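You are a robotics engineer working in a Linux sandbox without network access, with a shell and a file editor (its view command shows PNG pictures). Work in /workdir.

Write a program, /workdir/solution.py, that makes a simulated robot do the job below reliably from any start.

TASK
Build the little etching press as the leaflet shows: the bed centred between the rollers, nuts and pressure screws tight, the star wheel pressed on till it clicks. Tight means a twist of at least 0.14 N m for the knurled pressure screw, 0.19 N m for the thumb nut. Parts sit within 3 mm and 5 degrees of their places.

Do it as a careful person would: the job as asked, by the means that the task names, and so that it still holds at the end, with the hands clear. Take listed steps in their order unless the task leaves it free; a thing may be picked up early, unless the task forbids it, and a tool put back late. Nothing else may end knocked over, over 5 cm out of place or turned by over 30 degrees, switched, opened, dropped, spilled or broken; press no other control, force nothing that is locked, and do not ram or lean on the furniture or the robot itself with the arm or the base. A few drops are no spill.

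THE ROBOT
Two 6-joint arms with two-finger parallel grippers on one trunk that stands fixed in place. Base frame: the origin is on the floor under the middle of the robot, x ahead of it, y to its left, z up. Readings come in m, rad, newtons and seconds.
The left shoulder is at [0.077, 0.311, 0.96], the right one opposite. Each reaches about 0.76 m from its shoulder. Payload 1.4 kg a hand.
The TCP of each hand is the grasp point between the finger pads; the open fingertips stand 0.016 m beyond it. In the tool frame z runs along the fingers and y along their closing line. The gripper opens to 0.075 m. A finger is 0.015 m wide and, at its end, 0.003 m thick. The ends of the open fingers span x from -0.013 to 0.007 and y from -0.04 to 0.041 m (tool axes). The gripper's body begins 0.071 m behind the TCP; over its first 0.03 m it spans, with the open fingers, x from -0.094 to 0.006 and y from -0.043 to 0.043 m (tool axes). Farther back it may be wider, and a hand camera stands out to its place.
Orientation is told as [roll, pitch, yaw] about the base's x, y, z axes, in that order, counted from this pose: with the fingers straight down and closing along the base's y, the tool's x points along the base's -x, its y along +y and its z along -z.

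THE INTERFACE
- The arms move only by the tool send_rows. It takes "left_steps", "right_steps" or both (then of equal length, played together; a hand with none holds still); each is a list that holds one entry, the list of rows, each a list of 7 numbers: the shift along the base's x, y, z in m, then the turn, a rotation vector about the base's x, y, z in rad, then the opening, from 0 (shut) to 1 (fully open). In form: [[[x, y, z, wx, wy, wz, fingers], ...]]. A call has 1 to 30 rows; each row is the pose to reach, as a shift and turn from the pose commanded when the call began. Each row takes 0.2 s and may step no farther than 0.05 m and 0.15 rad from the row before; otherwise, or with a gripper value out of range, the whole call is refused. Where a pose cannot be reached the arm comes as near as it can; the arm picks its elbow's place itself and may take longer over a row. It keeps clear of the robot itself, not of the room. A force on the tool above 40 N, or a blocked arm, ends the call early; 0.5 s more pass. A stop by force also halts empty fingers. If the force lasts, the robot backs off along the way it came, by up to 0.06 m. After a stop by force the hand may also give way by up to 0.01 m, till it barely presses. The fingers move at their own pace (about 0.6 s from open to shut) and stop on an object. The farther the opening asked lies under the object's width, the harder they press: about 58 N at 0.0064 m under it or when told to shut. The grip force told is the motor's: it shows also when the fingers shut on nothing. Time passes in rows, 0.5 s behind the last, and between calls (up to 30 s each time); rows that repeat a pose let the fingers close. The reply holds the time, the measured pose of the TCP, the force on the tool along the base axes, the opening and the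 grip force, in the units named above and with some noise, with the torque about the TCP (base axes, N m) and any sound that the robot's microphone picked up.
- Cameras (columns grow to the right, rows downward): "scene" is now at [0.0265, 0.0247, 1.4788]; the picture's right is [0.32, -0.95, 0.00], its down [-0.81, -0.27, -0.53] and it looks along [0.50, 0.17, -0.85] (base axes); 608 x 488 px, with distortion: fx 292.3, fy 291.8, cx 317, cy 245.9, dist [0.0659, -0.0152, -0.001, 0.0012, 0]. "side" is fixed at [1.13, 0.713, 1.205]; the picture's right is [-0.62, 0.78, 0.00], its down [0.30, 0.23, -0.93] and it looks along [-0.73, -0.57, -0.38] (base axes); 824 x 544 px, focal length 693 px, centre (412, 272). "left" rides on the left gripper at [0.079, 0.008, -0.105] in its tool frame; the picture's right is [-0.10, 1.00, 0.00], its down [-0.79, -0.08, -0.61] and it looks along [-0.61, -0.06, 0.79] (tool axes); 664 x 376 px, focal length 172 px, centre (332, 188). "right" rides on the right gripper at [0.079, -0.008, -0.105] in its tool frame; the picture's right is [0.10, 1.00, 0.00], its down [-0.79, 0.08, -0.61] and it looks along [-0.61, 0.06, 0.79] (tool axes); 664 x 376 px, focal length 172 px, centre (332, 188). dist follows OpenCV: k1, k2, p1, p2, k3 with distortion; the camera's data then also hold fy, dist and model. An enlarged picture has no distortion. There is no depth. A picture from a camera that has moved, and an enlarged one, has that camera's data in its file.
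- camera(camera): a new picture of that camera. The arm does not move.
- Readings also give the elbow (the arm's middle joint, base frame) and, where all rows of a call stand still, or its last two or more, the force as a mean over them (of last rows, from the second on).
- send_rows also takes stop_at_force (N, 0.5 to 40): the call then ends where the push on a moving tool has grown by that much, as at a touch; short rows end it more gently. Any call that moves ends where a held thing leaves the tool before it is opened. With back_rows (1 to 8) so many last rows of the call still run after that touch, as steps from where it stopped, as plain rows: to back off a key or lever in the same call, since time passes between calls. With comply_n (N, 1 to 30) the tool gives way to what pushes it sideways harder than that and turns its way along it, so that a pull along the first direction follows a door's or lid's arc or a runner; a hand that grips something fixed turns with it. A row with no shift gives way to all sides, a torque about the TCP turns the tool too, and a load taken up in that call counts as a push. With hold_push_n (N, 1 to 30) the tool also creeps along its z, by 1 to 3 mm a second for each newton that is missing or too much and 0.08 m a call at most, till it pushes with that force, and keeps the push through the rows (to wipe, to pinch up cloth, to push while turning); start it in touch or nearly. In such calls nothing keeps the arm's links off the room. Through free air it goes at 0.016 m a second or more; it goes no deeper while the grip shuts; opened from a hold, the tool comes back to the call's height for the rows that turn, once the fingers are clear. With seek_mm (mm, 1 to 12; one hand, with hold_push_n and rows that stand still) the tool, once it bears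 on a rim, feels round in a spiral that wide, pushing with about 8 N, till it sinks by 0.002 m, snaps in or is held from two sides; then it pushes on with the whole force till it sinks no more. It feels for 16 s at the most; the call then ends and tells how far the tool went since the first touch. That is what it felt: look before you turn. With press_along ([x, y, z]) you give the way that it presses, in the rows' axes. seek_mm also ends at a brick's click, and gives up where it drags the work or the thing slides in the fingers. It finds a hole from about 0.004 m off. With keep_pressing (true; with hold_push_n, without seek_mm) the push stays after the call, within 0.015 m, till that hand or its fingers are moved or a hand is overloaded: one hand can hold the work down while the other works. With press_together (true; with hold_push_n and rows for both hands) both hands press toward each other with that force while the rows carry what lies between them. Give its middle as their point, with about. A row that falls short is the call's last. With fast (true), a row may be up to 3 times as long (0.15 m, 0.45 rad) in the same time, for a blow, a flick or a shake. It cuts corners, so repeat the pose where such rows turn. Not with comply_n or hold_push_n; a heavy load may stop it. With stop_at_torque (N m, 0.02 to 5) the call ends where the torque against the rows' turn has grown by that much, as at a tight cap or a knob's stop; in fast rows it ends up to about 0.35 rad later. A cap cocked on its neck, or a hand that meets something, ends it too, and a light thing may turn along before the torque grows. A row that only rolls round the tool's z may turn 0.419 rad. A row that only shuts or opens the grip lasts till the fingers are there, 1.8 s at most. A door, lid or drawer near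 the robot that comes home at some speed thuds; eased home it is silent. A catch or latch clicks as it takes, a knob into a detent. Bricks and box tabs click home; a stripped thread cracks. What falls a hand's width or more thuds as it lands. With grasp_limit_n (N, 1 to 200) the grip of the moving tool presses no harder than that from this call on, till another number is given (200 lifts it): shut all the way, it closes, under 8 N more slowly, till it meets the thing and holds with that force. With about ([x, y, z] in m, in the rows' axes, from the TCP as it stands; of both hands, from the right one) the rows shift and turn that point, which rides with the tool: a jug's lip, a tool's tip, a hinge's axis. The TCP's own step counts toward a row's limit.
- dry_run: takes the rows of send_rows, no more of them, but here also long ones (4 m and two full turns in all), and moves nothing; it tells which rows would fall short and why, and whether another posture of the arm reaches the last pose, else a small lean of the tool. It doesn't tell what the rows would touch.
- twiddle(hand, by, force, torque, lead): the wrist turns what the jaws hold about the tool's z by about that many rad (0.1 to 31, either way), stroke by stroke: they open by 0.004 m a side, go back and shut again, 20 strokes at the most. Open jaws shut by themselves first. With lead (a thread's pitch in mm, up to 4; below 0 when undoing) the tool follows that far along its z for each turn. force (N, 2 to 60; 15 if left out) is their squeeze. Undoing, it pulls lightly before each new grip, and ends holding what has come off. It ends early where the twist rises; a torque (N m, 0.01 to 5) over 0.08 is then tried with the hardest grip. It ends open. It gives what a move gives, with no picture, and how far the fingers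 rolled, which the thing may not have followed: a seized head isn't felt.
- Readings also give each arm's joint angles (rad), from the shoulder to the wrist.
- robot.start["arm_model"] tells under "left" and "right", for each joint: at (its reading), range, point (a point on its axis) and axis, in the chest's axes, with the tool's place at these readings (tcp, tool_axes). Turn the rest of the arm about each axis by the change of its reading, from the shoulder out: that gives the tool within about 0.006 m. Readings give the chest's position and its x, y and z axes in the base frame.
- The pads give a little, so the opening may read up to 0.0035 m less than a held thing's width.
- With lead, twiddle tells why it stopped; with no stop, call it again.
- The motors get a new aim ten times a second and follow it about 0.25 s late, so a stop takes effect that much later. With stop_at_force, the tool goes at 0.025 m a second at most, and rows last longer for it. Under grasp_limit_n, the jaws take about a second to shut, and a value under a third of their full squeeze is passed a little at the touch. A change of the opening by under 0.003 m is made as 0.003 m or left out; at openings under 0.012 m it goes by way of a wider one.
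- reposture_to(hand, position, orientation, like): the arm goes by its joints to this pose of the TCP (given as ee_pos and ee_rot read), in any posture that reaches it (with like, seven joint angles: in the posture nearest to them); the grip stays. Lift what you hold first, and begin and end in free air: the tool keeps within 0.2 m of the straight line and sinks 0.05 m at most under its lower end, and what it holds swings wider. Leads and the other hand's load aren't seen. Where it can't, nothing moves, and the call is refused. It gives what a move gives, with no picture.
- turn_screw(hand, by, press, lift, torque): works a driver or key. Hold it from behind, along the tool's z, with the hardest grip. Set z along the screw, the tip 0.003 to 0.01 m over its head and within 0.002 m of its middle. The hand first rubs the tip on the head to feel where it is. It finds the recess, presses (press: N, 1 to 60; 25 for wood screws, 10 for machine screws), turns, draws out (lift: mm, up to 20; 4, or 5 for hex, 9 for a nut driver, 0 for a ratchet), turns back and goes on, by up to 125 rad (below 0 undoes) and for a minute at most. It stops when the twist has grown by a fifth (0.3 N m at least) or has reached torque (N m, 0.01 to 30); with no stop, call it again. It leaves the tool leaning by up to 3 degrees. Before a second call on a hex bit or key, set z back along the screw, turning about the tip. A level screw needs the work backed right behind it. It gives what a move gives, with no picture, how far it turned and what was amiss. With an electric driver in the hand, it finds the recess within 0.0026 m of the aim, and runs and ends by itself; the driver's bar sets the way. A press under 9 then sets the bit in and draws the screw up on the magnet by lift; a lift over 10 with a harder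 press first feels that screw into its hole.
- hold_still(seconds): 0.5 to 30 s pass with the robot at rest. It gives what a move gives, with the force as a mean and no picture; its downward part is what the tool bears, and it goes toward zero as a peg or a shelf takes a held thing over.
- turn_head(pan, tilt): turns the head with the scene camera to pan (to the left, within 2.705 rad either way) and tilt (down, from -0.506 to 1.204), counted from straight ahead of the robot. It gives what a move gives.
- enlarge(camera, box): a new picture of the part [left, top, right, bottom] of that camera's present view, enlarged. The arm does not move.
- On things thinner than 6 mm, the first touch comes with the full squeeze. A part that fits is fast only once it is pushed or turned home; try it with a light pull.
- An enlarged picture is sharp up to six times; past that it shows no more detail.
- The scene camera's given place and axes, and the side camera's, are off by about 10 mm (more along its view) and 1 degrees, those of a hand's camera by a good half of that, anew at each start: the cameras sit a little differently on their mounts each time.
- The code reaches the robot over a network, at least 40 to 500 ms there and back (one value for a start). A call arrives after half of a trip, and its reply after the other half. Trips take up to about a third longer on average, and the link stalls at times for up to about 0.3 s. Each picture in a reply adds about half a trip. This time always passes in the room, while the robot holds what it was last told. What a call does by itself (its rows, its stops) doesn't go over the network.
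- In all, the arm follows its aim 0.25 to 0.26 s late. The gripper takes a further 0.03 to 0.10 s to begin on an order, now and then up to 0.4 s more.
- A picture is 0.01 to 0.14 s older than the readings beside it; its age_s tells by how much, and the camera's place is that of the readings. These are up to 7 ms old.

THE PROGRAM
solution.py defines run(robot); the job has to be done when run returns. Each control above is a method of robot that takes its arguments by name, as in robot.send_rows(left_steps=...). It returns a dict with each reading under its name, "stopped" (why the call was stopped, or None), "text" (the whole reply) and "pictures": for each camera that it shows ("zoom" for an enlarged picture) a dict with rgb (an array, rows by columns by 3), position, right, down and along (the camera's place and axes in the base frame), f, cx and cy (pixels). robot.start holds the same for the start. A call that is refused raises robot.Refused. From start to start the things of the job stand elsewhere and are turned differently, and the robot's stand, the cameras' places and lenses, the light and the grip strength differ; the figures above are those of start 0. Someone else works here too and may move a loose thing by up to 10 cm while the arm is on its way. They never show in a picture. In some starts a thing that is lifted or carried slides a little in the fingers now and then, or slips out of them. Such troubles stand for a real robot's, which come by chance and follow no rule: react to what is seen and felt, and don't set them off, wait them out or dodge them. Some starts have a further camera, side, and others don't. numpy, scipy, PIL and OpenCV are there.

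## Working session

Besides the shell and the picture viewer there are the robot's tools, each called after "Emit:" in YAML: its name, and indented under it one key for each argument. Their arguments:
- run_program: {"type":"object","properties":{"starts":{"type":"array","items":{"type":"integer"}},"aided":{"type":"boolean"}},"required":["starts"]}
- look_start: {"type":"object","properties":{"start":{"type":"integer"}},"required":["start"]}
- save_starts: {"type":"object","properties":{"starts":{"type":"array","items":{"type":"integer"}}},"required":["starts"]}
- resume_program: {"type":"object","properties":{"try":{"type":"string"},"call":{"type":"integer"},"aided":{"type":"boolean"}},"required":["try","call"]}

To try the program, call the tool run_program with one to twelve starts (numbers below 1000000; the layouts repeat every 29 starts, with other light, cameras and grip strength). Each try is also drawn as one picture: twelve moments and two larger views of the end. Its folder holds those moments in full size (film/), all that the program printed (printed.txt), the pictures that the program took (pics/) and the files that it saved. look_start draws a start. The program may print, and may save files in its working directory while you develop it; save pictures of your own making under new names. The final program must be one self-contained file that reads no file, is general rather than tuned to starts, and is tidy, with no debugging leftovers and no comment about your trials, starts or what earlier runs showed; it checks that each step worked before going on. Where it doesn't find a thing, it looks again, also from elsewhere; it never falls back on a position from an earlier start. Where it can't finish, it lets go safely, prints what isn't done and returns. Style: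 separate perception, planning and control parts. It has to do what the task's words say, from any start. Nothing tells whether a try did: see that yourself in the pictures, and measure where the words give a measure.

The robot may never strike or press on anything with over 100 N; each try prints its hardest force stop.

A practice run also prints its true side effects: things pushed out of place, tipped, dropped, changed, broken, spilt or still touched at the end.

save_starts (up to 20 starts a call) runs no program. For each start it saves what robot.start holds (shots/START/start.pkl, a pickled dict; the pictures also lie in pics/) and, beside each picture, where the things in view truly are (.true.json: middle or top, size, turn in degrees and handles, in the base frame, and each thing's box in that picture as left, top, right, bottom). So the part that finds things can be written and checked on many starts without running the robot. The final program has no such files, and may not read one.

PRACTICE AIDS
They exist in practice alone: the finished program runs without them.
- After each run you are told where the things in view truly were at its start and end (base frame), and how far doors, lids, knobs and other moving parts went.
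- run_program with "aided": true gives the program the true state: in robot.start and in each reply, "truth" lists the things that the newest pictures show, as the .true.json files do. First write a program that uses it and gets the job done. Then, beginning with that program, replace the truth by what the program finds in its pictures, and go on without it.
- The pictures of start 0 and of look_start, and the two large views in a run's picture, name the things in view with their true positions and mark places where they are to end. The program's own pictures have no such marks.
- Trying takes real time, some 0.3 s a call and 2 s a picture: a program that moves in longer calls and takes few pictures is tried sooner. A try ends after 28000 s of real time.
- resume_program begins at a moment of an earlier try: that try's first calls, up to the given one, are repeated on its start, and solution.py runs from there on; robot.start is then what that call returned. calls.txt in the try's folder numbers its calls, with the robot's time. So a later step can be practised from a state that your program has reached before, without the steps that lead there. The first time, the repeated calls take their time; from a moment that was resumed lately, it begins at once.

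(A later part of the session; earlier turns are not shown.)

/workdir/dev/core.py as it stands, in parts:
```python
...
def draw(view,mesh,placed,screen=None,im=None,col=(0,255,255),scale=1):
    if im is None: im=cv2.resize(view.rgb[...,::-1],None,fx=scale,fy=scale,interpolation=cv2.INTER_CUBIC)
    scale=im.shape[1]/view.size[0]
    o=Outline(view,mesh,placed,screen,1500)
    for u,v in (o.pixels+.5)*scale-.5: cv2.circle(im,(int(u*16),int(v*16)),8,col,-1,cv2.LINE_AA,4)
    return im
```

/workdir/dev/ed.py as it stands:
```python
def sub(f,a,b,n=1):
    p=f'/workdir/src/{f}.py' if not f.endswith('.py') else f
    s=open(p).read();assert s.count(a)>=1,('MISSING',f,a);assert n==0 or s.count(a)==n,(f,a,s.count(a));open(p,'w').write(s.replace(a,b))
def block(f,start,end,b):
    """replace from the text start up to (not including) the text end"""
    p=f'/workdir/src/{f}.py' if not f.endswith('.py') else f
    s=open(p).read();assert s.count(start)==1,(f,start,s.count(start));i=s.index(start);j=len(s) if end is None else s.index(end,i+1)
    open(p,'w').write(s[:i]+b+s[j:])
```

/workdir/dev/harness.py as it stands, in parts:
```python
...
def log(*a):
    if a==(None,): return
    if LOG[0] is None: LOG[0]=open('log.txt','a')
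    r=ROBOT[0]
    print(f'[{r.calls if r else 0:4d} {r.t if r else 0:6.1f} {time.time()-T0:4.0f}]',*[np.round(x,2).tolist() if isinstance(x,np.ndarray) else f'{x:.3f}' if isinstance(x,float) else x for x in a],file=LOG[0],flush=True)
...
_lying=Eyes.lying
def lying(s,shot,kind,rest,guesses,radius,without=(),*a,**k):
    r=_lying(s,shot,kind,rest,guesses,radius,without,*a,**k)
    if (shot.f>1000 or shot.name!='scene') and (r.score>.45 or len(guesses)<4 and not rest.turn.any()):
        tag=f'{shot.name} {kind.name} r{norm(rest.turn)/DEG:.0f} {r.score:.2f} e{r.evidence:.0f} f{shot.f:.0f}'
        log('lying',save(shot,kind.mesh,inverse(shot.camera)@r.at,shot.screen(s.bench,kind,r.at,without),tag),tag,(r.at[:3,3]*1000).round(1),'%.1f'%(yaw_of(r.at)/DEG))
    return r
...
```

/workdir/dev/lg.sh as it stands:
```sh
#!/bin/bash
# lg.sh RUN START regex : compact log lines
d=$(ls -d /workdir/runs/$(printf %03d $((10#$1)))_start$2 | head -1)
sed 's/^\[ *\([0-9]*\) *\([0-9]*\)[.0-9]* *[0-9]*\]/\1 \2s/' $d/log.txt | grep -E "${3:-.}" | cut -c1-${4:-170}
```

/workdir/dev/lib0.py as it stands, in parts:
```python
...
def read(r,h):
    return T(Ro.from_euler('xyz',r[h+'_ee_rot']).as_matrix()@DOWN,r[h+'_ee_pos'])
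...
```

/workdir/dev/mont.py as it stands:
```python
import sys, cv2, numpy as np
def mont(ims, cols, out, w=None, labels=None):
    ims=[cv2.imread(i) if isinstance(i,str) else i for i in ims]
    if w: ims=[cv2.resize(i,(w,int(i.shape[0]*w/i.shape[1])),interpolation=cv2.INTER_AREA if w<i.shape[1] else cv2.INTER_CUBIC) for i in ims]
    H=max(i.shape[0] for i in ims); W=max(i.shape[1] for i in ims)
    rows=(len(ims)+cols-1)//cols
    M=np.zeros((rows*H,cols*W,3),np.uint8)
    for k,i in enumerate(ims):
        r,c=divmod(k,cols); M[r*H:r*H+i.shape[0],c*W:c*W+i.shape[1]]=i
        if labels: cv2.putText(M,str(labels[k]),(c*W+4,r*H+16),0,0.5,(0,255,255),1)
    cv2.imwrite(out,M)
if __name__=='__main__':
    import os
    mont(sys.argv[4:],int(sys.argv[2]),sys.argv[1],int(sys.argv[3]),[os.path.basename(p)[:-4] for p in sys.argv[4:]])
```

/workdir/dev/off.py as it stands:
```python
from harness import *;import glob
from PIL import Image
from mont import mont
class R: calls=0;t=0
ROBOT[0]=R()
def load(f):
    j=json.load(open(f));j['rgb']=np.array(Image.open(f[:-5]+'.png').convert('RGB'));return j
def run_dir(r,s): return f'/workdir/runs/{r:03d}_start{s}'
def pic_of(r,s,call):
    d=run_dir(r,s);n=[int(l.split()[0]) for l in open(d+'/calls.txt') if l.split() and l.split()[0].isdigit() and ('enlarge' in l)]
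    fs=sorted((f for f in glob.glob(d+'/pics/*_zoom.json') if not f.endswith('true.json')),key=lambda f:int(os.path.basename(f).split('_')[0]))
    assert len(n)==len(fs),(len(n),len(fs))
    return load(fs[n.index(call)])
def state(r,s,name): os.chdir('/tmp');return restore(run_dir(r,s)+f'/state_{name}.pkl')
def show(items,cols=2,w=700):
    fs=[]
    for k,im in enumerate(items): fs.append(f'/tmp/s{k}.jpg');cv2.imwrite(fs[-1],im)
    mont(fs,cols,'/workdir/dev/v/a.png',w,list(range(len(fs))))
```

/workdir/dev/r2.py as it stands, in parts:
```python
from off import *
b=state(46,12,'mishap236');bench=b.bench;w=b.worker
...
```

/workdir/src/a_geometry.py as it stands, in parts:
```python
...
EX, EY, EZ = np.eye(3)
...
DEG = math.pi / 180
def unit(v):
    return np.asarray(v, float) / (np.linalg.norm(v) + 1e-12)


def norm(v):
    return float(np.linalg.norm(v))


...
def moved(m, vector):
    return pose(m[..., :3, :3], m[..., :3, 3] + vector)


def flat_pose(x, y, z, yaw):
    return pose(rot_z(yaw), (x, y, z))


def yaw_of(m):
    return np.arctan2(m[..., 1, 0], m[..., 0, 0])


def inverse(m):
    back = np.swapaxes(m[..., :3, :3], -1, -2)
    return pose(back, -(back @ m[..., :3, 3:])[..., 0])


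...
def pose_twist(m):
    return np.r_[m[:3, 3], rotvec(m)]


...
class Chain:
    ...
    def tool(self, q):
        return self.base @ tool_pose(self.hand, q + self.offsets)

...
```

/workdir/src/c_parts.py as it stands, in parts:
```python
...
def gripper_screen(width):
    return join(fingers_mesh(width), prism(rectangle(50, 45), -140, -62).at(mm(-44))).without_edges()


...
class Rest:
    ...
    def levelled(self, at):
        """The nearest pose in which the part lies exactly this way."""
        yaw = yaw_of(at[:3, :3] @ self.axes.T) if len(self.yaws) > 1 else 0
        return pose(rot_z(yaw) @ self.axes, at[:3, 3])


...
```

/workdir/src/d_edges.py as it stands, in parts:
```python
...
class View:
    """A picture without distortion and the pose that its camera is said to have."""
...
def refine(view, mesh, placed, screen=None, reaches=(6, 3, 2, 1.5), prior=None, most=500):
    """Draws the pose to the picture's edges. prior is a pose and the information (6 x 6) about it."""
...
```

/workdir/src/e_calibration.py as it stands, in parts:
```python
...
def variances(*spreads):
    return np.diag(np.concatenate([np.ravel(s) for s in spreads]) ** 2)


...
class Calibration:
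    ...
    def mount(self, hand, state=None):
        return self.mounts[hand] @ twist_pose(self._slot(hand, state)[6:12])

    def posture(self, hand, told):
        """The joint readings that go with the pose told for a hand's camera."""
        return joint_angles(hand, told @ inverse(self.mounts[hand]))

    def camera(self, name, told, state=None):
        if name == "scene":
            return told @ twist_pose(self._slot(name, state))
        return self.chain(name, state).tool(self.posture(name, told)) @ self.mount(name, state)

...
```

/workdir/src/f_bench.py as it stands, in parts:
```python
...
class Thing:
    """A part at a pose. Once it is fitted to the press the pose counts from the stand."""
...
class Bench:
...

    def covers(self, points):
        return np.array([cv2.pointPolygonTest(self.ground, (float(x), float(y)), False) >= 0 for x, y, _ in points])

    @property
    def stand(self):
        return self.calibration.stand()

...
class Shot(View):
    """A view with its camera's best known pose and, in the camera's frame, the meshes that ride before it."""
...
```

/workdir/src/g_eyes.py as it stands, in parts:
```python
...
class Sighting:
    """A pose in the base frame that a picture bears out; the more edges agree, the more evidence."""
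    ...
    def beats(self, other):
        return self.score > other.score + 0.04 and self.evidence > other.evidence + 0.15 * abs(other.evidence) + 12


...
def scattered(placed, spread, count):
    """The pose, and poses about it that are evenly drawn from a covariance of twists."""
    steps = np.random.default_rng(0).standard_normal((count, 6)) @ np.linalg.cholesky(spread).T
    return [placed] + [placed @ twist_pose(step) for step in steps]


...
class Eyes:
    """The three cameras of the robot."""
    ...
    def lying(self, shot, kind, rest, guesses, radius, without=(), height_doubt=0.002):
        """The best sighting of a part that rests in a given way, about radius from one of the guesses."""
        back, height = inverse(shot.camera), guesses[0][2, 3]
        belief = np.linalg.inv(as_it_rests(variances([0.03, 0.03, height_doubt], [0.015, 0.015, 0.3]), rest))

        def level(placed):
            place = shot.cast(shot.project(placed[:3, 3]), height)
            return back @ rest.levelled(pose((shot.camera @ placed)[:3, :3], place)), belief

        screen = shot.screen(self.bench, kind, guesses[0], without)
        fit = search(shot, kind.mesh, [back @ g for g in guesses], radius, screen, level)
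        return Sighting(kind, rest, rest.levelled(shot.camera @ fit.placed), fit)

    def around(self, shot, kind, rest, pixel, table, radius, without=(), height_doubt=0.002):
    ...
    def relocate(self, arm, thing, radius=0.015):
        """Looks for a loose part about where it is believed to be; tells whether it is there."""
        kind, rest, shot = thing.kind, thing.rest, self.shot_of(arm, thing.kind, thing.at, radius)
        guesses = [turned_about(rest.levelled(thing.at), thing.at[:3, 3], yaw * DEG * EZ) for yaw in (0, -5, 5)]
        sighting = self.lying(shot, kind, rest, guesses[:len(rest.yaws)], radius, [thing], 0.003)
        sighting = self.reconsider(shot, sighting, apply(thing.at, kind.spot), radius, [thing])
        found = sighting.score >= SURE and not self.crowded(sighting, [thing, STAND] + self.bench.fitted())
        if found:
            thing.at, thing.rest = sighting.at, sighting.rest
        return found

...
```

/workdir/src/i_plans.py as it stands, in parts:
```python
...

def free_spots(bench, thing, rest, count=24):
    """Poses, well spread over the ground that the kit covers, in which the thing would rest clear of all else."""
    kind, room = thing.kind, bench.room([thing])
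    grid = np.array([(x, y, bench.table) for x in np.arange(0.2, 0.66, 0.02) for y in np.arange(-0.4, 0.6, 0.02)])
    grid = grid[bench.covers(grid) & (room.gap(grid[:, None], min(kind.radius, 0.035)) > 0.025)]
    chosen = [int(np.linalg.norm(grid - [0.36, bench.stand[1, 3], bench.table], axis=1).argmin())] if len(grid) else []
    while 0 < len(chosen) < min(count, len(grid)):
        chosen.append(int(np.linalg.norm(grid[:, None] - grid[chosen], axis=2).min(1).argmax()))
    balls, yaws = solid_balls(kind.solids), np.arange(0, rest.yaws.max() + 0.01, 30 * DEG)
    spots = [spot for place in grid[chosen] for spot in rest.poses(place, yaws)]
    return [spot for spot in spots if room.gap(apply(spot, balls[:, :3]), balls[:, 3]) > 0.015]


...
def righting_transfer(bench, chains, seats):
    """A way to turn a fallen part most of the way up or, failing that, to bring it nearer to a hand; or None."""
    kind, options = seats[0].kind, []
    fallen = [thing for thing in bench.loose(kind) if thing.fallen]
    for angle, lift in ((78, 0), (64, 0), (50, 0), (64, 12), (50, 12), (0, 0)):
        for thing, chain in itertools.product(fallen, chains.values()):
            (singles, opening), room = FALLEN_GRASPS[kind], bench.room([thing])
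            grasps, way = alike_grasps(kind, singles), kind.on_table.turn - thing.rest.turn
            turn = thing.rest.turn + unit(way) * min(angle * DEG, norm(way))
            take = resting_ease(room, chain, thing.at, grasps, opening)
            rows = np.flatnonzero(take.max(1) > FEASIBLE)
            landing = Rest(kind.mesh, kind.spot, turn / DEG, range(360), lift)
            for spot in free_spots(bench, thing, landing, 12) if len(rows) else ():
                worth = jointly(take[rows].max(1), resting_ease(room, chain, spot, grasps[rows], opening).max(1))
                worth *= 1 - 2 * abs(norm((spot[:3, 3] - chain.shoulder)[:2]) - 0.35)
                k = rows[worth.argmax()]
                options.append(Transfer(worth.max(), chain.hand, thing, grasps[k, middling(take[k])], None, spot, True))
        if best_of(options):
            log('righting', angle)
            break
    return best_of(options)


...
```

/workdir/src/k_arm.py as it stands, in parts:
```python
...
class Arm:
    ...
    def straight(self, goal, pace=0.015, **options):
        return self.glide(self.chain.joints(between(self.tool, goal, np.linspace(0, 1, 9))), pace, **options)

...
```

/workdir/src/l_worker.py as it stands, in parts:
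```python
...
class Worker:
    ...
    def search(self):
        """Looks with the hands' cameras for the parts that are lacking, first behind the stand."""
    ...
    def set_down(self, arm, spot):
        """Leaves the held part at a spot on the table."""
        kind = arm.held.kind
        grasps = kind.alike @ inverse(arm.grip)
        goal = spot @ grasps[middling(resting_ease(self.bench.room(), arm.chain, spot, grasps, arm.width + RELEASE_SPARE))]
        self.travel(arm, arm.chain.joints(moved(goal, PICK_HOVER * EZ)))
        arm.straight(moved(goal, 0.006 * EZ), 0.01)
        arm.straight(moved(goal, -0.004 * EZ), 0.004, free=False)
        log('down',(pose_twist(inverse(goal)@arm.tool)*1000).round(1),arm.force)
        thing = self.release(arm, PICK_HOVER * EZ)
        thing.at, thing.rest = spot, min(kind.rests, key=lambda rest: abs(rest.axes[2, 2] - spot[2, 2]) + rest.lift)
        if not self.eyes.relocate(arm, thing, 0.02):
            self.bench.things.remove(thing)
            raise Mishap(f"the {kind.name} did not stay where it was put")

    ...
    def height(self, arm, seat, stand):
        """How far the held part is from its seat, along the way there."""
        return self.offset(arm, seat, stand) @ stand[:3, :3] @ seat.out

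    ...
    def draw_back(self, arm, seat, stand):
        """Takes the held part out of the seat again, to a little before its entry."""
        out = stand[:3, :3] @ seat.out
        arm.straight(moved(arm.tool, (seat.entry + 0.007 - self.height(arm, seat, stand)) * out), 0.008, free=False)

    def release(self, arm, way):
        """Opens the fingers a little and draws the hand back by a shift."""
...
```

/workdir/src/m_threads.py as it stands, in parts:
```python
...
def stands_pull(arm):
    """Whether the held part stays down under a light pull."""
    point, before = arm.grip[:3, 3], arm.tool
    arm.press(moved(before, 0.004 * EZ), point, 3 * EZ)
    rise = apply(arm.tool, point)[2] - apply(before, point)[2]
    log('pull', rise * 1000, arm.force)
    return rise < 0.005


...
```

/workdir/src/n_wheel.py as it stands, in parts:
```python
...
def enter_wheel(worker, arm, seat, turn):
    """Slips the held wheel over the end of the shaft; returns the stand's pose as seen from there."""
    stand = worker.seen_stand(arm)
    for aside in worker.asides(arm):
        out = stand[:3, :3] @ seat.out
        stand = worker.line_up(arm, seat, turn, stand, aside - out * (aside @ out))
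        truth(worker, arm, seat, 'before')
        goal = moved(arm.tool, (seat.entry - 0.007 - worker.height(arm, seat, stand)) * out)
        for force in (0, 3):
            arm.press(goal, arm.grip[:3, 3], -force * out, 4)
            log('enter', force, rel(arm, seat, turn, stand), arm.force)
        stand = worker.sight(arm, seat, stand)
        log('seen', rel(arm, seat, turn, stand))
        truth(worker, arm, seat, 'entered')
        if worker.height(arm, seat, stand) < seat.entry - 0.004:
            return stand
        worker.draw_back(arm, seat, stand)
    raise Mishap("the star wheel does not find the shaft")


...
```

View /workdir/dev/v/a.png

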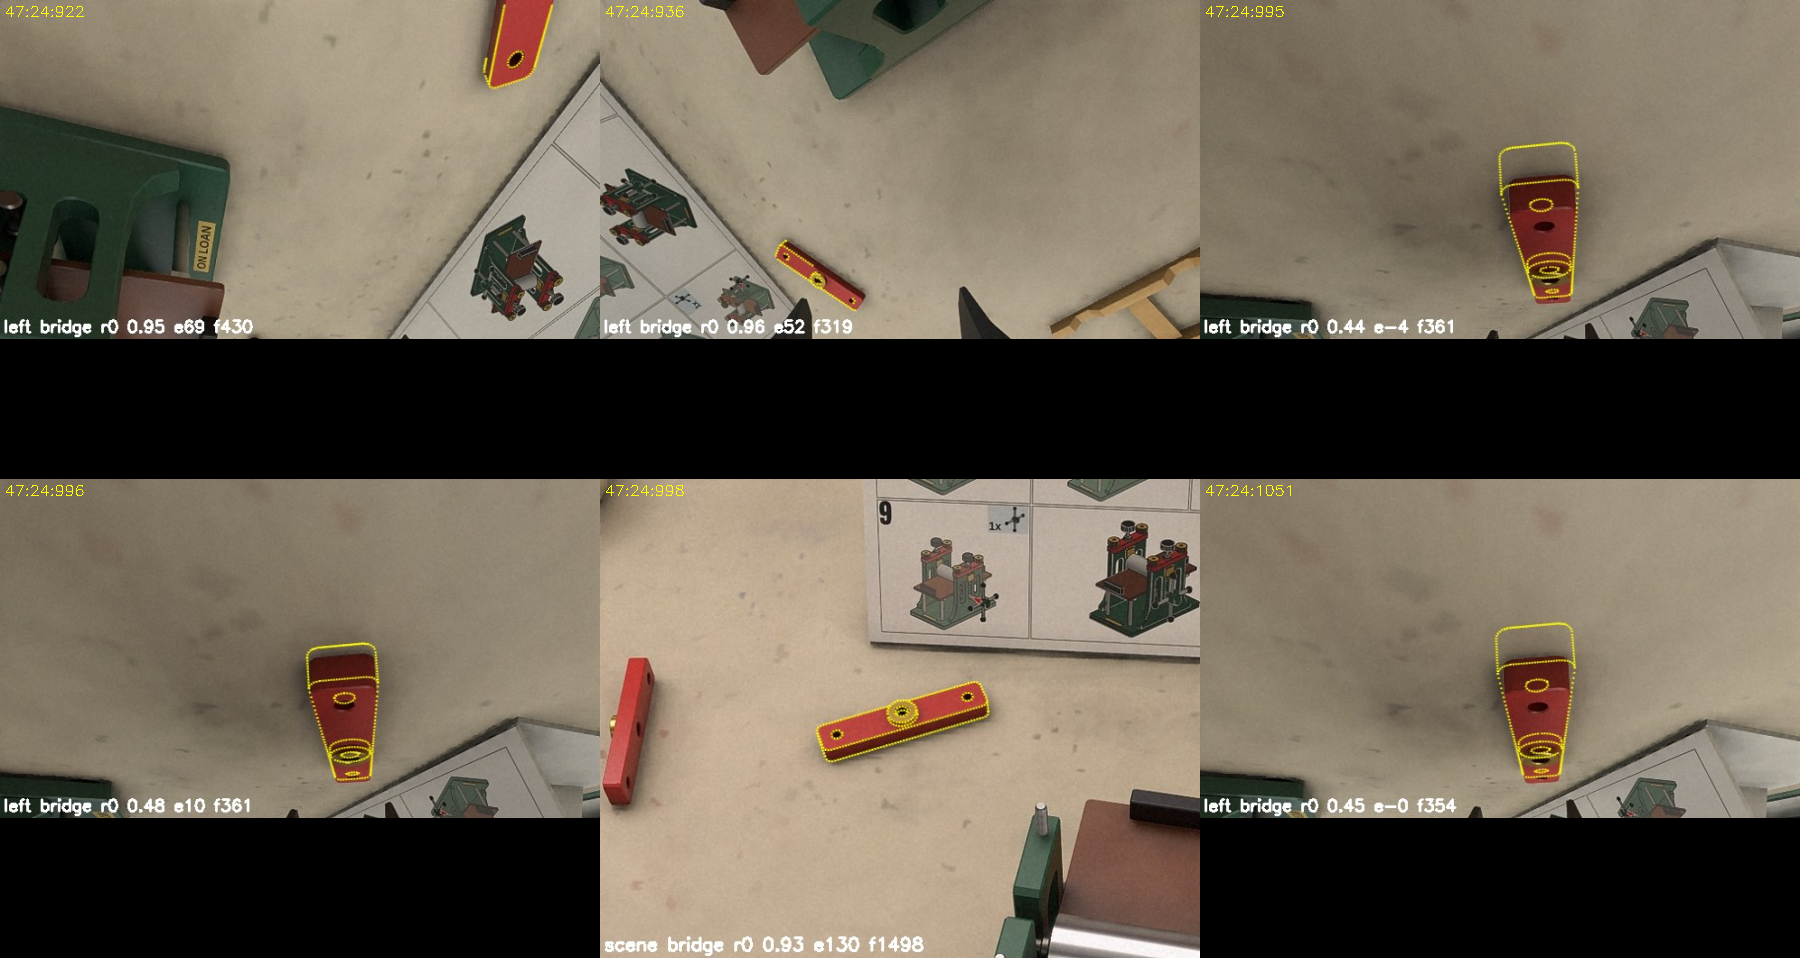

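```bash
cd /workdir/dev && grep -n "^def search" -A48 ../src/d_edges.py; cat ../src/e_calibration.py; cat > /tmp/v.py <<'E'
import sys;sys.path.insert(0,'/workdir/dev')
from off import *
B=state(47,24,'mishap701');w=B.worker;arm=w.arms['left'];cal=w.calibration
shot=Shot(pic_of(47,24,701),'left',cal,[gripper_screen(arm.width).at(inverse(cal.mount('left')))])
print(arm.q.round(2),w.bench.table,cal.state.round(3))
for dz in (-15,-10,-5,0,5,10):
    g=[flat_pose(.6551,.2222,.7411+dz/1000,(117.6+y)*DEG) for y in (0,-5,5)]
    s=harness._lying(w.eyes,shot,BRIDGE,BRIDGE.rests[0],g,.015,(),.003);print(dz,round(s.score,2),round(s.evidence),(s.at[:3,3]*1000).round(1),yaw_of(s.at)/DEG)
E
sed -i 's/^from off import \*/from off import *;import harness/' /tmp/v.py; python /tmp/v.py; ./lg.sh 047 24 'track.*left' 170 | head -14
```

```text
177:def search(view, mesh, guesses, radius, screen=None, prior=None, tries=3):
178-    """The best fit from several guesses, each of which may be radius metres off sideways.
179-
180-    prior, if given, makes a prior for refine from a pose."""
181-    slid = sorted((slide(view, mesh, g, radius * view.f / g[2, 3], screen) for g in guesses), key=lambda s: -s[1])
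182-    fits = [refine(view, mesh, placed, screen, (6, 4, 3, 2, 1.5, 1.5), prior and prior(placed))
183-            for placed, _ in slid[:tries]]
184-    return max(fits, key=Fit.evidence)
# ======================================================================================
# Perception: where the arms and the cameras truly are
# ======================================================================================
def variances(*spreads):
    return np.diag(np.concatenate([np.ravel(s) for s in spreads]) ** 2)


JOINT_SPREAD, MOUNT_SPREAD = [0.008, 0.012, 0.015, 0.06, 0.025, 0.06], [0.006, 0.006, 0.013] + [0.012] * 3
ARM_SPREAD = JOINT_SPREAD + MOUNT_SPREAD + [0.003] * 3 + [0.015] * 3
FINGER_PLAY = variances([0.0003] * 3, [0.004] * 3)
USUAL_TABLE_HEIGHT = 0.75
CAMERA_PLAY = {"scene": variances([0.0002] * 3, [0.0004] * 3), "hand": variances([0.0008] * 3, [0.003] * 3)}


class Calibration:
    """A Kalman filter over the errors of both arms and of the three cameras, and over the stand's pose."""
    SLOTS = {"left": slice(0, 18), "right": slice(18, 36), "scene": slice(36, 42), "stand": slice(42, 46)}

    def __init__(self, start):
        self.mounts = {hand: inverse(read_pose(start, hand)) @ View(start["pictures"][hand]).told for hand in HANDS}
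        self.state = np.r_[np.zeros(44), USUAL_TABLE_HEIGHT, 0]
        self.covariance = variances(ARM_SPREAD, ARM_SPREAD, [0.01, 0.01, 0.022], [0.018] * 3, np.zeros(4))

    def _slot(self, name, state):
        return (self.state if state is None else state)[self.SLOTS[name]]

    def chain(self, hand, state=None):
        errors = self._slot(hand, state)
        return Chain(hand, errors[:6].copy(), errors[12:])

    def mount(self, hand, state=None):
        return self.mounts[hand] @ twist_pose(self._slot(hand, state)[6:12])

    def posture(self, hand, told):
        """The joint readings that go with the pose told for a hand's camera."""
        return joint_angles(hand, told @ inverse(self.mounts[hand]))

    def camera(self, name, told, state=None):
        if name == "scene":
            return told @ twist_pose(self._slot(name, state))
        return self.chain(name, state).tool(self.posture(name, told)) @ self.mount(name, state)

    def stand(self, state=None):
        return flat_pose(*self._slot("stand", state))

    def doubt_stand(self, spreads, at=None):
        """Widens what is believed of the stand's x, y, z and yaw, about a new pose if one is given."""
        slot = self.SLOTS["stand"]
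        if at is not None:
            self.state[slot] = np.r_[at[:3, 3], wrap(yaw_of(at), math.pi)]
        self.covariance[slot, slot] += variances(spreads)

    def pin_stand(self):
        """Takes the stand's present pose as the frame that all later errors are counted in."""
        slot, p = self.SLOTS["stand"], self.covariance
        self.covariance = p - p[:, slot] @ np.linalg.pinv(p[slot, slot]) @ p[slot]

    def foresee(self, predict, play, state=None):
        """The pose in a camera's frame that predict makes of the state, its slopes and its covariance."""
        state = self.state if state is None else state
        placed = predict(state)
        back = inverse(placed)
        changes = np.array([back @ predict(state + 1e-6 * e) for e in np.eye(len(state))]) / 1e-6
        slopes = changes[:, (0, 1, 2, 2, 0, 1), (3, 3, 3, 1, 2, 0)].T
        return placed, slopes, slopes @ self.covariance @ slopes.T + adjoint(back) @ play @ adjoint(back).T

    def absorb(self, predict, play, fit):
        """Takes in a fit that was made under the prior from foresee."""
        state = self.state
        for _ in range(3):
            placed, slopes, spread = self.foresee(predict, play, state)
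            gain = self.covariance @ slopes.T @ np.linalg.inv(spread)
            state = self.state + gain @ (pose_twist(inverse(placed) @ fit.placed) + slopes @ (state - self.state))
        left = np.linalg.inv(np.linalg.inv(spread) + fit.information)
        self.state, self.covariance = state, self.covariance - gain @ (spread - left) @ gain.T
[ 0.02  1.21  0.74  0.66  0.88 -0.97] 0.7412261499285493 [-0.005  0.     0.006  0.081  0.007  0.038  0.002 -0.005 -0.    -0.004
 -0.006 -0.011  0.005  0.002 -0.002  0.005 -0.004  0.019  0.006  0.007
  0.002 -0.037  0.003  0.048  0.003  0.001  0.013  0.002  0.01   0.006
 -0.006 -0.002  0.001 -0.006 -0.012  0.022 -0.006 -0.001  0.011 -0.004
 -0.041 -0.013  0.421  0.044  0.741 -0.072]
-15 0.27 -58 [664.3 221.8 737.6] 117.39359454926026
-10 0.43 -7 [662.5 223.8 744.5] 116.85365047530075
-5 0.44 -3 [662.8 223.1 744.9] 116.90542933544768
0 0.44 -5 [662.7 223.4 745. ] 116.83135850506008
5 0.51 18 [665.7 220.4 752.7] 118.70134707966344
10 0.54 27 [662.9 220.5 753. ] 116.14703770016644
12 21s track 2 left 0.89 n366 f472 innov [-3.4, -2.1, -2.9, -12.9, 7.4, 5.2] resid [0.1, 0.1, 0.1, -1.3, 0.7, 0.5]
13 21s track 3 left 0.78 n1027 f300 innov [26.7, 0.8, 22.1, -14.4, -103.2, -26.5] resid [-0.0, -0.0, 0.1, -0.3, -0.3, -0.1]
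15 26s track 4 left 0.88 n376 f486 innov [0.0, 0.1, 0.2, -0.6, -0.2, -0.2] resid [0.0, 0.0, 0.1, -0.3, 0.2, -0.1]
16 26s track 5 left 0.77 n1148 f321 innov [-0.2, 3.9, -4.9, 2.2, 4.8, 5.8] resid [-0.9, 1.0, -0.4, 1.1, 2.6, 0.2]
18 31s track 6 left 0.91 n370 f492 innov [0.1, 0.2, 0.3, -0.8, 1.8, -0.1] resid [0.1, 0.1, 0.2, -0.7, 1.1, -0.3]
19 31s track 7 left 0.79 n797 f282 innov [1.3, -0.9, 2.5, -3.9, -7.0, -1.9] resid [0.1, -0.2, 0.2, -0.6, -0.6, -0.7]
21 36s track 8 left 0.89 n366 f497 innov [-0.0, 0.1, 0.2, 0.1, 1.1, -0.4] resid [0.0, 0.1, 0.2, 0.1, 0.8, -0.4]
22 36s track 9 left 0.79 n888 f292 innov [2.6, 2.0, 0.6, 1.8, -4.6, 4.9] resid [1.5, 1.3, 0.3, 0.9, -2.0, 3.1]
24 41s track 10 left 0.91 n373 f490 innov [0.2, 0.0, 0.2, 0.1, 2.4, 0.3] resid [0.2, 0.0, 0.2, 0.0, 1.9, 0.1]
25 41s track 11 left 0.81 n1069 f334 innov [-0.4, 0.2, -0.1, 0.6, -0.1, 1.4] resid [-0.2, 0.2, -0.2, 0.0, 0.1, 0.9]
27 46s track 12 left 0.92 n374 f474 innov [0.3, 0.0, 0.1, 0.2, 2.2, 0.1] resid [0.3, 0.0, 0.1, 0.2, 1.8, -0.0]
28 46s track 13 left 0.79 n1059 f326 innov [0.4, 3.1, 0.2, 5.3, -0.2, 4.0] resid [0.2, 1.9, 0.3, 2.5, -0.3, 2.5]
103 181s track 74 left 0.79 n828 f189 innov [1.4, 1.6, 0.2, -0.2, -2.8, 1.4] resid [1.0, 0.8, 0.1, -0.0, -1.9, 1.0]
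117 207s track 79 left 0.78 n991 f200 innov [0.7, 0.4, 0.6, -1.3, -1.3, -0.1] resid [0.5, 0.2, 0.5, -1.0, -1.0, 0.1]
```

```bash
cd /workdir/dev && sed -n 95,176p ../src/d_edges.py; cat >> /tmp/v.py <<'E'
g=flat_pose(.6551,.2222,.7411,117.6*DEG);back=inverse(shot.camera);sp=variances([.008,.004,.005],[.02,.03,.03])
F=sorted((refine(shot,BRIDGE.mesh,p,None,(12,8,6,4,3,2,1.5),(p,np.linalg.inv(4*sp))) for p in scattered(back@g,sp,60)),key=lambda f:-f.score)
for f in F[:3]+F[10:30:4]: print(round(f.score,2),(pose_twist(inverse(g)@shot.camera@f.placed)*1000).round(1))
print((inverse(g)@shot.camera)[:3,3])
show([draw(shot,BRIDGE.mesh,back@g,None),draw(shot,BRIDGE.mesh,F[0].placed,None)])
E
python /tmp/v.py | tail -9
```

```text
    Tones choose the edge; colours, which don't draw it to its dark side, tell just where it is."""
    span = int(2.5 * reach + 2)
    strength, change = edge_profiles(view, pixels, across, span, 0.9 if reach < 5 else 1.4)
    here, offsets = strength[:, 1:-1], np.arange(-span + 1, span)
    peak = (here >= strength[:, :-2]) & (here > strength[:, 2:]) & (here > EDGE_FAINT)
    clearness = peak * here / (here + EDGE_CLEAR)
    best = (clearness * np.exp(-0.5 * (offsets / reach) ** 2)).argmax(1)
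    rows = np.arange(len(best))
    before, top, after = (change[rows, best + k] for k in range(3))
    fine = np.clip(0.5 * (before - after) / np.minimum(before - 2 * top + after, -1e-6), -1, 1)
    return offsets[best] + fine, clearness[rows, best]


class Fit:
    """A pose in the camera's frame, how well the picture bears it out, and how firmly it is fixed."""

    def __init__(self, placed, score=0.0, count=0, information=None):
        self.placed, self.score, self.count, self.information = placed, score, count, information

    def evidence(self, chance=0.3):
        """How many more points lie on edges than would by chance."""
        return (self.score - chance) * self.count


def refine(view, mesh, placed, screen=None, reaches=(6, 3, 2, 1.5), prior=None, most=500):
    """Draws the pose to the picture's edges. prior is a pose and the information (6 x 6) about it."""
    centre, belief = prior or (placed, np.diag(1 / np.array([0.03] * 3 + [0.3] * 3) ** 2))
    for reach in reaches:
        outline = Outline(view, mesh, placed, screen, most)
        if len(outline) < 12:
            return Fit(placed)
        offsets, clearness = nearest_edges(view, outline.pixels, outline.across, reach)
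        goal = (outline.pixels * outline.across).sum(1) + offsets
        noise = max(0.4 * reach, 0.6) * math.sqrt(max(len(outline) / 40, 1))
        for _ in range(3):
            seen = apply(placed, outline.points)
            miss = goal - (view.project(seen) * outline.across).sum(1)
            slope = np.c_[outline.across, -(outline.across * seen[:, :2]).sum(1) / seen[:, 2]]
            slope = (slope * view.f / seen[:, 2:]) @ placed[:3, :3]
            jacobian = np.c_[slope, np.cross(outline.points, slope)]
            weighted = jacobian.T * (clearness / (1 + (miss / (0.6 * reach)) ** 2) / noise ** 2)
            information = weighted @ jacobian
            pull = weighted @ miss + belief @ pose_twist(inverse(placed) @ centre)
            placed = placed @ twist_pose(np.linalg.solve(information + belief, pull))
    tolerance = np.maximum(1.0, MESH_ACCURACY * view.f / seen[:, 2])
    agreement = np.minimum(clearness / 0.35, 1) * np.exp(-0.5 * (miss / tolerance) ** 2)
    return Fit(placed, float(agreement.mean()), len(outline), information)


def oriented_edges(view, step):
    """Eight maps, shrunk by step, of how clear an edge of each direction is at each place."""
    key = ("oriented", step)
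    if key not in view._tones:
        tones = view.tones(max(0.9, 0.45 * step))[::step, ::step]
        dx, dy = (cv2.Sobel(tones, -1, i, 1 - i, ksize=3) / 8 for i in (1, 0))
        xx, xy, yy = (dx * dx).sum(2), (dx * dy).sum(2), (dy * dy).sum(2)
        strength, direction = np.sqrt(xx + yy), 0.5 * np.arctan2(2 * xy, xx - yy)
        clearness = strength ** 2 / (strength ** 2 + EDGE_CLEAR ** 2)
        view._tones[key] = np.stack([clearness * (np.cos(direction - k * math.pi / 8) ** 6 - 0.2)
                                     for k in range(8)])
    return view._tones[key]


def slide(view, mesh, placed, radius, screen=None):
    """The best sideways shift of a pose, within radius pixels, and its score."""
    outline = Outline(view, mesh, placed, screen, 120)
    if len(outline) < 12:
        return placed, -1.0
    extent = np.ptp(outline.pixels, axis=0).max()
    step = int(np.clip(extent / 70, 1, 4))
    span = int(radius / step) + 1
    maps = np.pad(oriented_edges(view, step), ((0, 0), (span, span + 1), (span, span + 1)))
    bins = np.round(np.arctan2(outline.across[:, 1], outline.across[:, 0]) * 8 / math.pi).astype(int) % 8
    cells = np.round(outline.pixels / step).astype(int)
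    total = sum(maps[k, v:v + 2 * span + 1, u:u + 2 * span + 1] for k, (u, v) in zip(bins, cells)) / len(outline)
    v, u = np.unravel_index(total.argmax(), total.shape)
    middle = outline.pixels.mean(0)
    before, after = view.rays([middle, middle + step * np.array([u - span, v - span])])
    return pose(rot(turn_onto(before, after))) @ placed, float(total.max())


0.93 [-15.7  -7.1   4.   -8.2   8.7 -22. ]
0.93 [-15.8  -7.2   4.   -9.1   8.8 -21.8]
0.48 [-20.9  -0.7  -4.   28.1 -71.7  -7.9]
0.4 [ -4.   -7.6   4.9 -21.5  64.5  -7.7]
0.38 [  0.7  -7.3   3.2  -1.7 -15.4 -11.6]
0.35 [ -5.3   0.2   2.  -18.3 -94.8   1.3]
0.34 [-16.6   0.1  -7.8  23.5   3.1 -13.5]
0.33 [-13.1   0.4  -5.8  25.6 -11.6   5.7]
[ 0.13585768 -0.01310935  0.0719712 ]
```

View /workdir/dev/v/a.png

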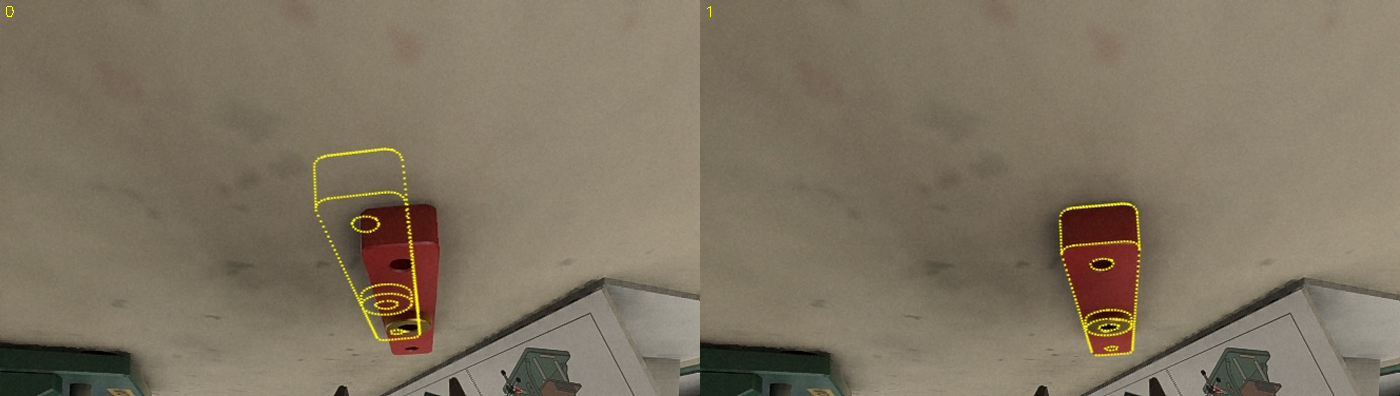

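```bash
cd /workdir/dev && sed -n 120,218p ../src/a_geometry.py; cat > /tmp/v.py <<'E'
import sys;sys.path.insert(0,'/workdir/dev')
from off import *;import harness,re
B=state(47,24,'mishap701');w=B.worker;arm=w.arms['left'];cal=w.calibration
print(arm.q,arm.reply['left_joint angles'],cal.posture('left',View(pic_of(47,24,701)).told),pic_of(47,24,701).get('age_s'))
for c in (664,671): print(c,cal.posture('left',View(pic_of(47,24,c)).told))
# distribution of first-look corrections
out=[]
for f in sorted(glob.glob('/workdir/runs/04[2467]_*/log.txt')):
    L=open(f).read().split('\n');known={}
    for i,l in enumerate(L):
        m=re.search(r'lying \d+ (\w+) (.*) r0 (\S+) e\S+ f\S+ (\[.*?\])',l)
        if not m or float(m[3])<.7: continue
        p=np.array(eval(m[4]))
        if m[1]=='scene': known.setdefault(m[2],[]).append(p)
        elif 'TRANSFER' in L[i-1] and m[2] in known:
            d=min((p-k for k in known[m[2]]),key=norm)
            if norm(d)<30: out.append((norm(d),f[14:25],m[1],m[2],d.round(),p.round()))
out.sort(key=lambda o:-o[0]);print(len(out),np.median([o[0] for o in out]))
for o in out[:14]: print(*o[1:])
E
python /tmp/v.py
```

```text
    return math.acos(float(np.clip(unit(a) @ unit(b), -1, 1)))


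def turn_onto(a, b):
    """The shortest rotation vector that takes the direction a to b."""
    return unit(np.cross(a, b)) * angle_between(a, b)


JOINT_LOW = np.array([-2.58, -1.536, 0.36, -1.536, 0.035, -2.059])
JOINT_HIGH = np.array([3.02, 2.059, 3.054, 1.536, 3.107, 2.059])
UPPER_ARM, FOREARM, WRIST_DROP = 0.264, (0.245, 0.06), 0.074
TOOL_OFFSET, TOOL_LENGTH = 0.044, 0.1663
STRAIGHT_ELBOW = math.atan2(FOREARM[1], FOREARM[0])


def side_of(hand):
    return 1 if hand == "left" else -1


def shoulder_of(hand):
    return np.array([0.06, 0.3 * side_of(hand), 0.96])


def link_poses(hand, q):
    """Frames of the six joints, from the shoulder out, and of the tool."""
    s, h, q = side_of(hand), math.pi / 2, np.moveaxis(q, -1, 0)
    steps = (pose(rot_z(-s * q[0]), shoulder_of(hand)), pose(rot_y(q[1]), (0.02, 0, 0)),
             pose(rot_y(q[2] - h), (0, 0, UPPER_ARM)), pose(rot_y(q[3] - h), (FOREARM[0], 0, FOREARM[1])),
             pose(rot_x(s * (q[4] - h)), (0, 0, -WRIST_DROP)), pose(rot_z(s * q[5])),
             pose(FINGERS_DOWN, (-TOOL_OFFSET, 0, -TOOL_LENGTH)))
    return list(itertools.accumulate(steps, np.matmul))


def tool_pose(hand, q):
    return link_poses(hand, q)[-1]


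def joint_angles(hand, m):
    """Inverse kinematics with the elbow up. Beyond the arm's length the elbow's angle is under straight."""
    s = side_of(hand)
    wrist = m[..., :3, 3] - TOOL_OFFSET * m[..., :3, 0] - TOOL_LENGTH * m[..., :3, 2] - shoulder_of(hand)
    bearing = np.arctan2(wrist[..., 1], wrist[..., 0])
    local = rot_z(-bearing) @ m[..., :3, :3] @ FINGERS_DOWN
    pitch = np.arctan2(local[..., 0, 2], local[..., 2, 2])
    lean = -np.arcsin(np.clip(local[..., 1, 2], -1, 1))
    roll = yaw_of(rot_x(-lean) @ rot_y(-pitch) @ local)
    r = np.hypot(wrist[..., 0], wrist[..., 1]) - 0.02 + WRIST_DROP * np.sin(pitch)
    z = wrist[..., 2] + WRIST_DROP * np.cos(pitch)
    fore = math.hypot(*FOREARM)
    cosine = (r * r + z * z - UPPER_ARM ** 2 - fore ** 2) / (2 * UPPER_ARM * fore)
    bend = np.arccos(np.clip(cosine, -1, 1)) - np.maximum(cosine - 1, 0)
    q2 = np.arctan2(r, z) - np.arctan2(fore * np.sin(bend), UPPER_ARM + fore * np.cos(bend))
    q3 = bend + STRAIGHT_ELBOW
    return np.stack([-s * bearing, q2, q3, wrap(pitch - q2 - q3 + math.pi), s * lean + math.pi / 2, s * roll], -1)


def joint_margin(q):
    """How far, in rad, the joints are from their limits and the elbow from nearly straight."""
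    return np.minimum(q - JOINT_LOW, JOINT_HIGH - q).min(-1)


def within_limits(q):
    """The postures with all joints in their ranges; an elbow that is too straight bends without the hand dipping."""
    short = np.maximum(JOINT_LOW[2] - q[..., 2:3], 0)
    return np.clip(q + short * [0, -0.49, 1, -0.51, 0, 0], JOINT_LOW, JOINT_HIGH)


class Chain:
    """An arm as it truly is: its joints stand off their readings, and its foot off its place."""

    def __init__(self, hand, offsets=np.zeros(6), foot=np.zeros(6)):
        self.hand, self.offsets, self.shoulder = hand, offsets, shoulder_of(hand)
        self.base = shift(*self.shoulder) @ twist_pose(foot) @ shift(*-self.shoulder)

    def links(self, q):
        return [self.base @ m for m in link_poses(self.hand, q + self.offsets)]

    def tool(self, q):
        return self.base @ tool_pose(self.hand, q + self.offsets)

    def joints(self, tool):
        return joint_angles(self.hand, inverse(self.base) @ tool) - self.offsets

    def margin(self, q):
        return np.minimum(joint_margin(q), joint_margin(q + self.offsets))

    def bearing(self, point):
        return math.atan2(point[1] - self.shoulder[1], point[0] - self.shoulder[0])

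    def jacobian(self, q, point):
        """How a point, given in the tool's frame, shifts and how the tool turns with each joint."""
        s, links = side_of(self.hand), self.links(q)
        axes = np.array([link[:3, :3] @ axis for link, axis in zip(links, (-s * EZ, EY, EY, EY, s * EX, s * EZ))])
        levers = apply(links[-1], point) - [link[:3, 3] for link in links[:6]]
        return np.c_[np.cross(axes, levers), axes].T


def read_pose(reply, hand):
    return pose(Rotation.from_euler("xyz", reply[hand + "_ee_rot"]).as_matrix() @ FINGERS_DOWN, reply[hand + "_ee_pos"])
[ 0.02141778  1.21389122  0.73817919  0.66264379  0.87725611 -0.97103101] [0.023, 1.213, 0.0, 0.738, 0.663, 0.878, -0.97] [ 0.02153805  1.21446314  0.73597237  0.6633564   0.87635554 -0.9710741 ] 0.028
664 [ 0.26338538  0.85344102  0.74600779  1.16531226  1.10167338 -1.040065  ]
671 [0.11952871 0.54935429 1.43656876 0.8267927  1.47410226 1.20609264]
290 2.699999999999991
047_start16 left bearing block [ 7. 20. -1.] [319. 120. 742.]
047_start24 left short pressure roller [-8. -3.  2.] [404. 393. 768.]
042_start8/ left long drive roller [-8.  2.  2.] [395. 354. 760.]
042_start8/ left short pressure roller [-8.  2.  0.] [461. 315. 759.]
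042_start8/ left bridge [-7.  2.  4.] [644. 150. 738.]
047_start18 right pressure screw [-6. -1.  2.] [ 608. -217.  742.]
047_start18 right pressure screw [-6. -4.  1.] [ 609. -280.  741.]
042_start13 right pressure screw [-3. -4.  4.] [ 701. -261.  745.]
046_start12 left long drive roller [-5. -0.  4.] [341. 388. 766.]
042_start8/ left bridge [-3.  5.  2.] [585. 440. 736.]
044_start5/ right bearing block [6. 1. 2.] [682. -39. 744.]
044_start13 left bed [-6. -0. -1.] [495. 302. 739.]
042_start5/ right bearing block [ 6. -0.  1.] [682. -40. 743.]
042_start13 left bed [-6. -0. -1.] [496. 302. 738.]
```

```bash
cd /workdir/dev && for s in 16 18 19 24 25 26; do echo == $s; ./lg.sh 047 $s 'ADDED' 130 | awk '$1>75' | grep -v bridge | sed 's/\.[0-9]*,/,/g; s/\.[0-9]*\]/]/g'; done; grep -h " pull " ../runs/04[246]_*/log.txt | awk '{for(i=1;i<=NF;i++) if($i=="pull") print $(i+1)}' | sort -n | awk '{printf "%.1f ",$1}'
```

```text
== 16
160 244s ADDED short pressure roller [560, 149, 764] [0, 0, 0] 0.848
824 1807s ADDED thumb nut [416, -144, 740] [0, 0, 0] 0.816
911 1945s ADDED thumb nut [388, -189, 741] [0, 0, 0] 0.865
1008 2099s ADDED star wheel [443, -141, 740] [0, 0, 0] 0.733
1075 2204s ADDED pressure screw [478, -103, 746] [0, 74, 0] 0.685
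== 18
90 113s ADDED long drive roller [406, 406, 760] [0, 0, 0] 0.764
1199 2685s ADDED thumb nut [741, 146, 743] [0, 42, 0] 0.645
1715 4015s ADDED pressure screw [497, -287, 789] [0, 179, 0] 0.776
1718 4015s ADDED bearing block [744, 127, 738] [0, 0, 0] 0.747
2570 5184s ADDED star wheel [658, 38, 737] [0, 0, 0] 0.767
== 19
== 24
89 149s ADDED long drive roller [333, 366, 765] [0, 0, 0] 0.843
361 836s ADDED bearing block [462, -46, 741] [0, 0, 0] 0.598
699 1823s ADDED bearing block [447, -45, 753] [0, 90, 0] 0.806
929 2270s ADDED thumb nut [502, -210, 755] [0, 179, 0] 0.810
1200 2932s ADDED thumb nut [308, -280, 751] [0, 90, 0] 0.875
1207 2932s ADDED bearing block [585, 121, 740] [0, 0, 0] 0.700
1350 3377s ADDED thumb nut [457, -46, 741] [0, 0, 0] 0.722
1603 4090s ADDED pressure screw [628, -525, 744] [0, 74, 0] 0.681
2035 4870s ADDED pressure screw [372, -24, 746] [0, 74, 0] 0.726
2661 6004s ADDED star wheel [564, -85, 739] [0, 0, 0] 0.775
2924 6468s ADDED star wheel [294, -221, 738] [0, 0, 0] 0.711
== 25
159 235s ADDED short pressure roller [564, 419, 759] [0, 0, 0] 0.838
928 2101s ADDED thumb nut [431, -321, 735] [0, 0, 0] 0.799
1511 3689s ADDED pressure screw [730, -375, 786] [0, 179, 0] 0.803
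1702 3995s ADDED star wheel [510, -154, 734] [0, 0, 0] 0.743
== 26
546 1323s ADDED bearing block [624, 809, 744] [0, 0, 0] 0.626
741 1845s ADDED bearing block [745, 169, 742] [0, 0, 0] 0.731
1043 2713s ADDED thumb nut [683, 833, 741] [0, 0, 0] 0.581
1064 2747s ADDED thumb nut [356, -225, 740] [0, 0, 0] 0.877
1103 2867s ADDED thumb nut [565, 677, 756] [0, 90, 0] 0.671
1391 3603s ADDED pressure screw [458, -292, 747] [0, 74, 0] 0.750
0.9 0.9 1.0 1.0 1.0 1.3 1.3 1.4 1.5 1.5 1.5 1.8 1.8 1.8 2.0 2.0 2.0 2.1 2.1 2.2 2.2 2.3 2.3 2.3 2.3 2.4 2.5 2.5 2.5 2.5 2.6 2.6 2.6 2.6 2.7 2.7 2.8 2.8 2.8 2.8 2.9 2.9 2.9 2.9 2.9 2.9 2.9 2.9 3.0 3.0 3.1 3.1 3.1 3.2 3.2 3.2 3.2 3.3 3.3 3.4 3.4 3.4 3.5 3.9 3.9 4.0 4.0 4.3 4.3 4.5 4.6 4.6 4.6 4.7 4.8 5.0 5.0 5.3 12.6 12.9 13.8 13.9 14.1 19.4 20.4 21.2 24.0 25.0 25.2 25.4 25.6 25.7 26.4 27.0 27.7 27.9 28.9 29.4 30.1 30.9 
```

```bash
cd /workdir/dev && cat > /tmp/e.py <<'E'
import sys;sys.path.insert(0,'/workdir/dev')
from ed import *
sub('g_eyes','''        sighting = self.lying(shot, kind, rest, guesses[:len(rest.yaws)], radius, [thing], 0.003)
''','''        guesses, away = guesses[:len(rest.yaws)], unit((thing.at - shot.camera)[:3, 3] * [1, 1, 0])
        sighting = self.lying(shot, kind, rest, guesses, radius, [thing], 0.003)
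        for far in np.array([1, -1, 2, -2, 3, -3, 4, -4]) * 0.005 if arm else ():
            if sighting.score < BEYOND_DOUBT:
                other = self.lying(shot, kind, rest, moved(np.array(guesses), far * away), radius, [thing], 0.003)
                sighting = other if other.beats(sighting) else sighting
''')
sub('g_eyes','''        return Sighting(kind, rest, rest.levelled(shot.camera @ fit.placed), fit)
''','''        at = rest.levelled(shot.camera @ fit.placed)
        return Sighting(kind, rest, at, fit if abs(at[2, 3] - height) < 0.006 + 2.5 * height_doubt else Fit(fit.placed))
''')
sub('m_threads','return rise < 0.005','return rise < 0.009')
sub('m_threads','''        worker.draw_back(arm, seat, stand)
    else:''','''        if not worker.draw_back(arm, seat, stand):
            break
    else:''')
sub('l_worker','''        """Takes the held part out of the seat again, to a little before its entry."""
        out = stand[:3, :3] @ seat.out
        arm.straight(moved(arm.tool, (seat.entry + 0.007 - self.height(arm, seat, stand)) * out), 0.008, free=False)
''','''        """Takes the held part out of the seat again, to a little before its entry; tells whether it came."""
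        out = stand[:3, :3] @ seat.out
        arm.straight(moved(arm.tool, (seat.entry + 0.007 - self.height(arm, seat, stand)) * out), 0.008, free=False)
        log('drawn back', seat.kind.name, (self.height(arm, seat, stand) - seat.entry) * 1000)
        return self.height(arm, seat, stand) > seat.entry
''')
sub('f_bench','''    def covers(self, points):
        return np.array([cv2.pointPolygonTest(self.ground, (float(x), float(y)), False) >= 0 for x, y, _ in points])
''','''    def depths(self, points):
        """How far inside the known piece of table the points lie."""
        return np.array([cv2.pointPolygonTest(self.ground, (float(x), float(y)), True) for x, y, _ in points])
''')
sub('i_plans','def free_spots(bench, thing, rest, count=24):','def free_spots(bench, thing, rest, count=24, inset=0.01):')
sub('i_plans','grid[bench.covers(grid) &','grid[(bench.depths(grid) > inset) &')
sub('i_plans','free_spots(bench, thing, landing, 12)','free_spots(bench, thing, landing, 12, 0.04)')
sub('i_plans','((78, 0), (64, 0), (50, 0), (64, 12), (50, 12), (0, 0))','((112, 0), (78, 0), (64, 0), (50, 0), (64, 12), (50, 12), (0, 0))')
sub('l_worker','''        thing = self.release(arm, PICK_HOVER * EZ)
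        thing.at, thing.rest = spot''','''        finger_under = abs(arm.tool[2, 1]) > 0.5
        thing = self.release(arm, PICK_HOVER * (-arm.tool[:3, 2] if finger_under else EZ))
        thing.at, thing.rest = spot''')
E
python /tmp/e.py; grep -n "def moved" -A5 ../src/a_geometry.py; cat > /tmp/v.py <<'E'
import sys;sys.path.insert(0,'/workdir/dev')
from off import *;import harness
B=state(47,24,'mishap701');w=B.worker;arm=w.arms['left'];cal=w.calibration
Eyes.lying=harness._lying
for c in (701,717,731):
  shot=Shot(pic_of(47,24,c),'left',cal,[gripper_screen(arm.width).at(inverse(cal.mount('left')))])
  w.eyes.shot_of=lambda *a:shot
  t=Thing(BRIDGE,flat_pose(.6551,.2222,.7411,117.6*DEG));t0=time.time()
  print(w.eyes.relocate(arm,t),t.at[:3,3],t.rest.turn,time.time()-t0)
E
python /tmp/v.py
```

```text
64:def moved(m, vector):
65-    return pose(m[..., :3, :3], m[..., :3, 3] + vector)
66-
67-
68-def flat_pose(x, y, z, yaw):
69-    return pose(rot_z(yaw), (x, y, z))
True [0.66872134 0.21152699 0.74512299] [0. 0. 0.] 0.1245567798614502
True [0.6688066  0.21094499 0.74537588] [0. 0. 0.] 0.10959172248840332
True [0.66841561 0.21144877 0.74495105] [0. 0. 0.] 0.10806059837341309
```

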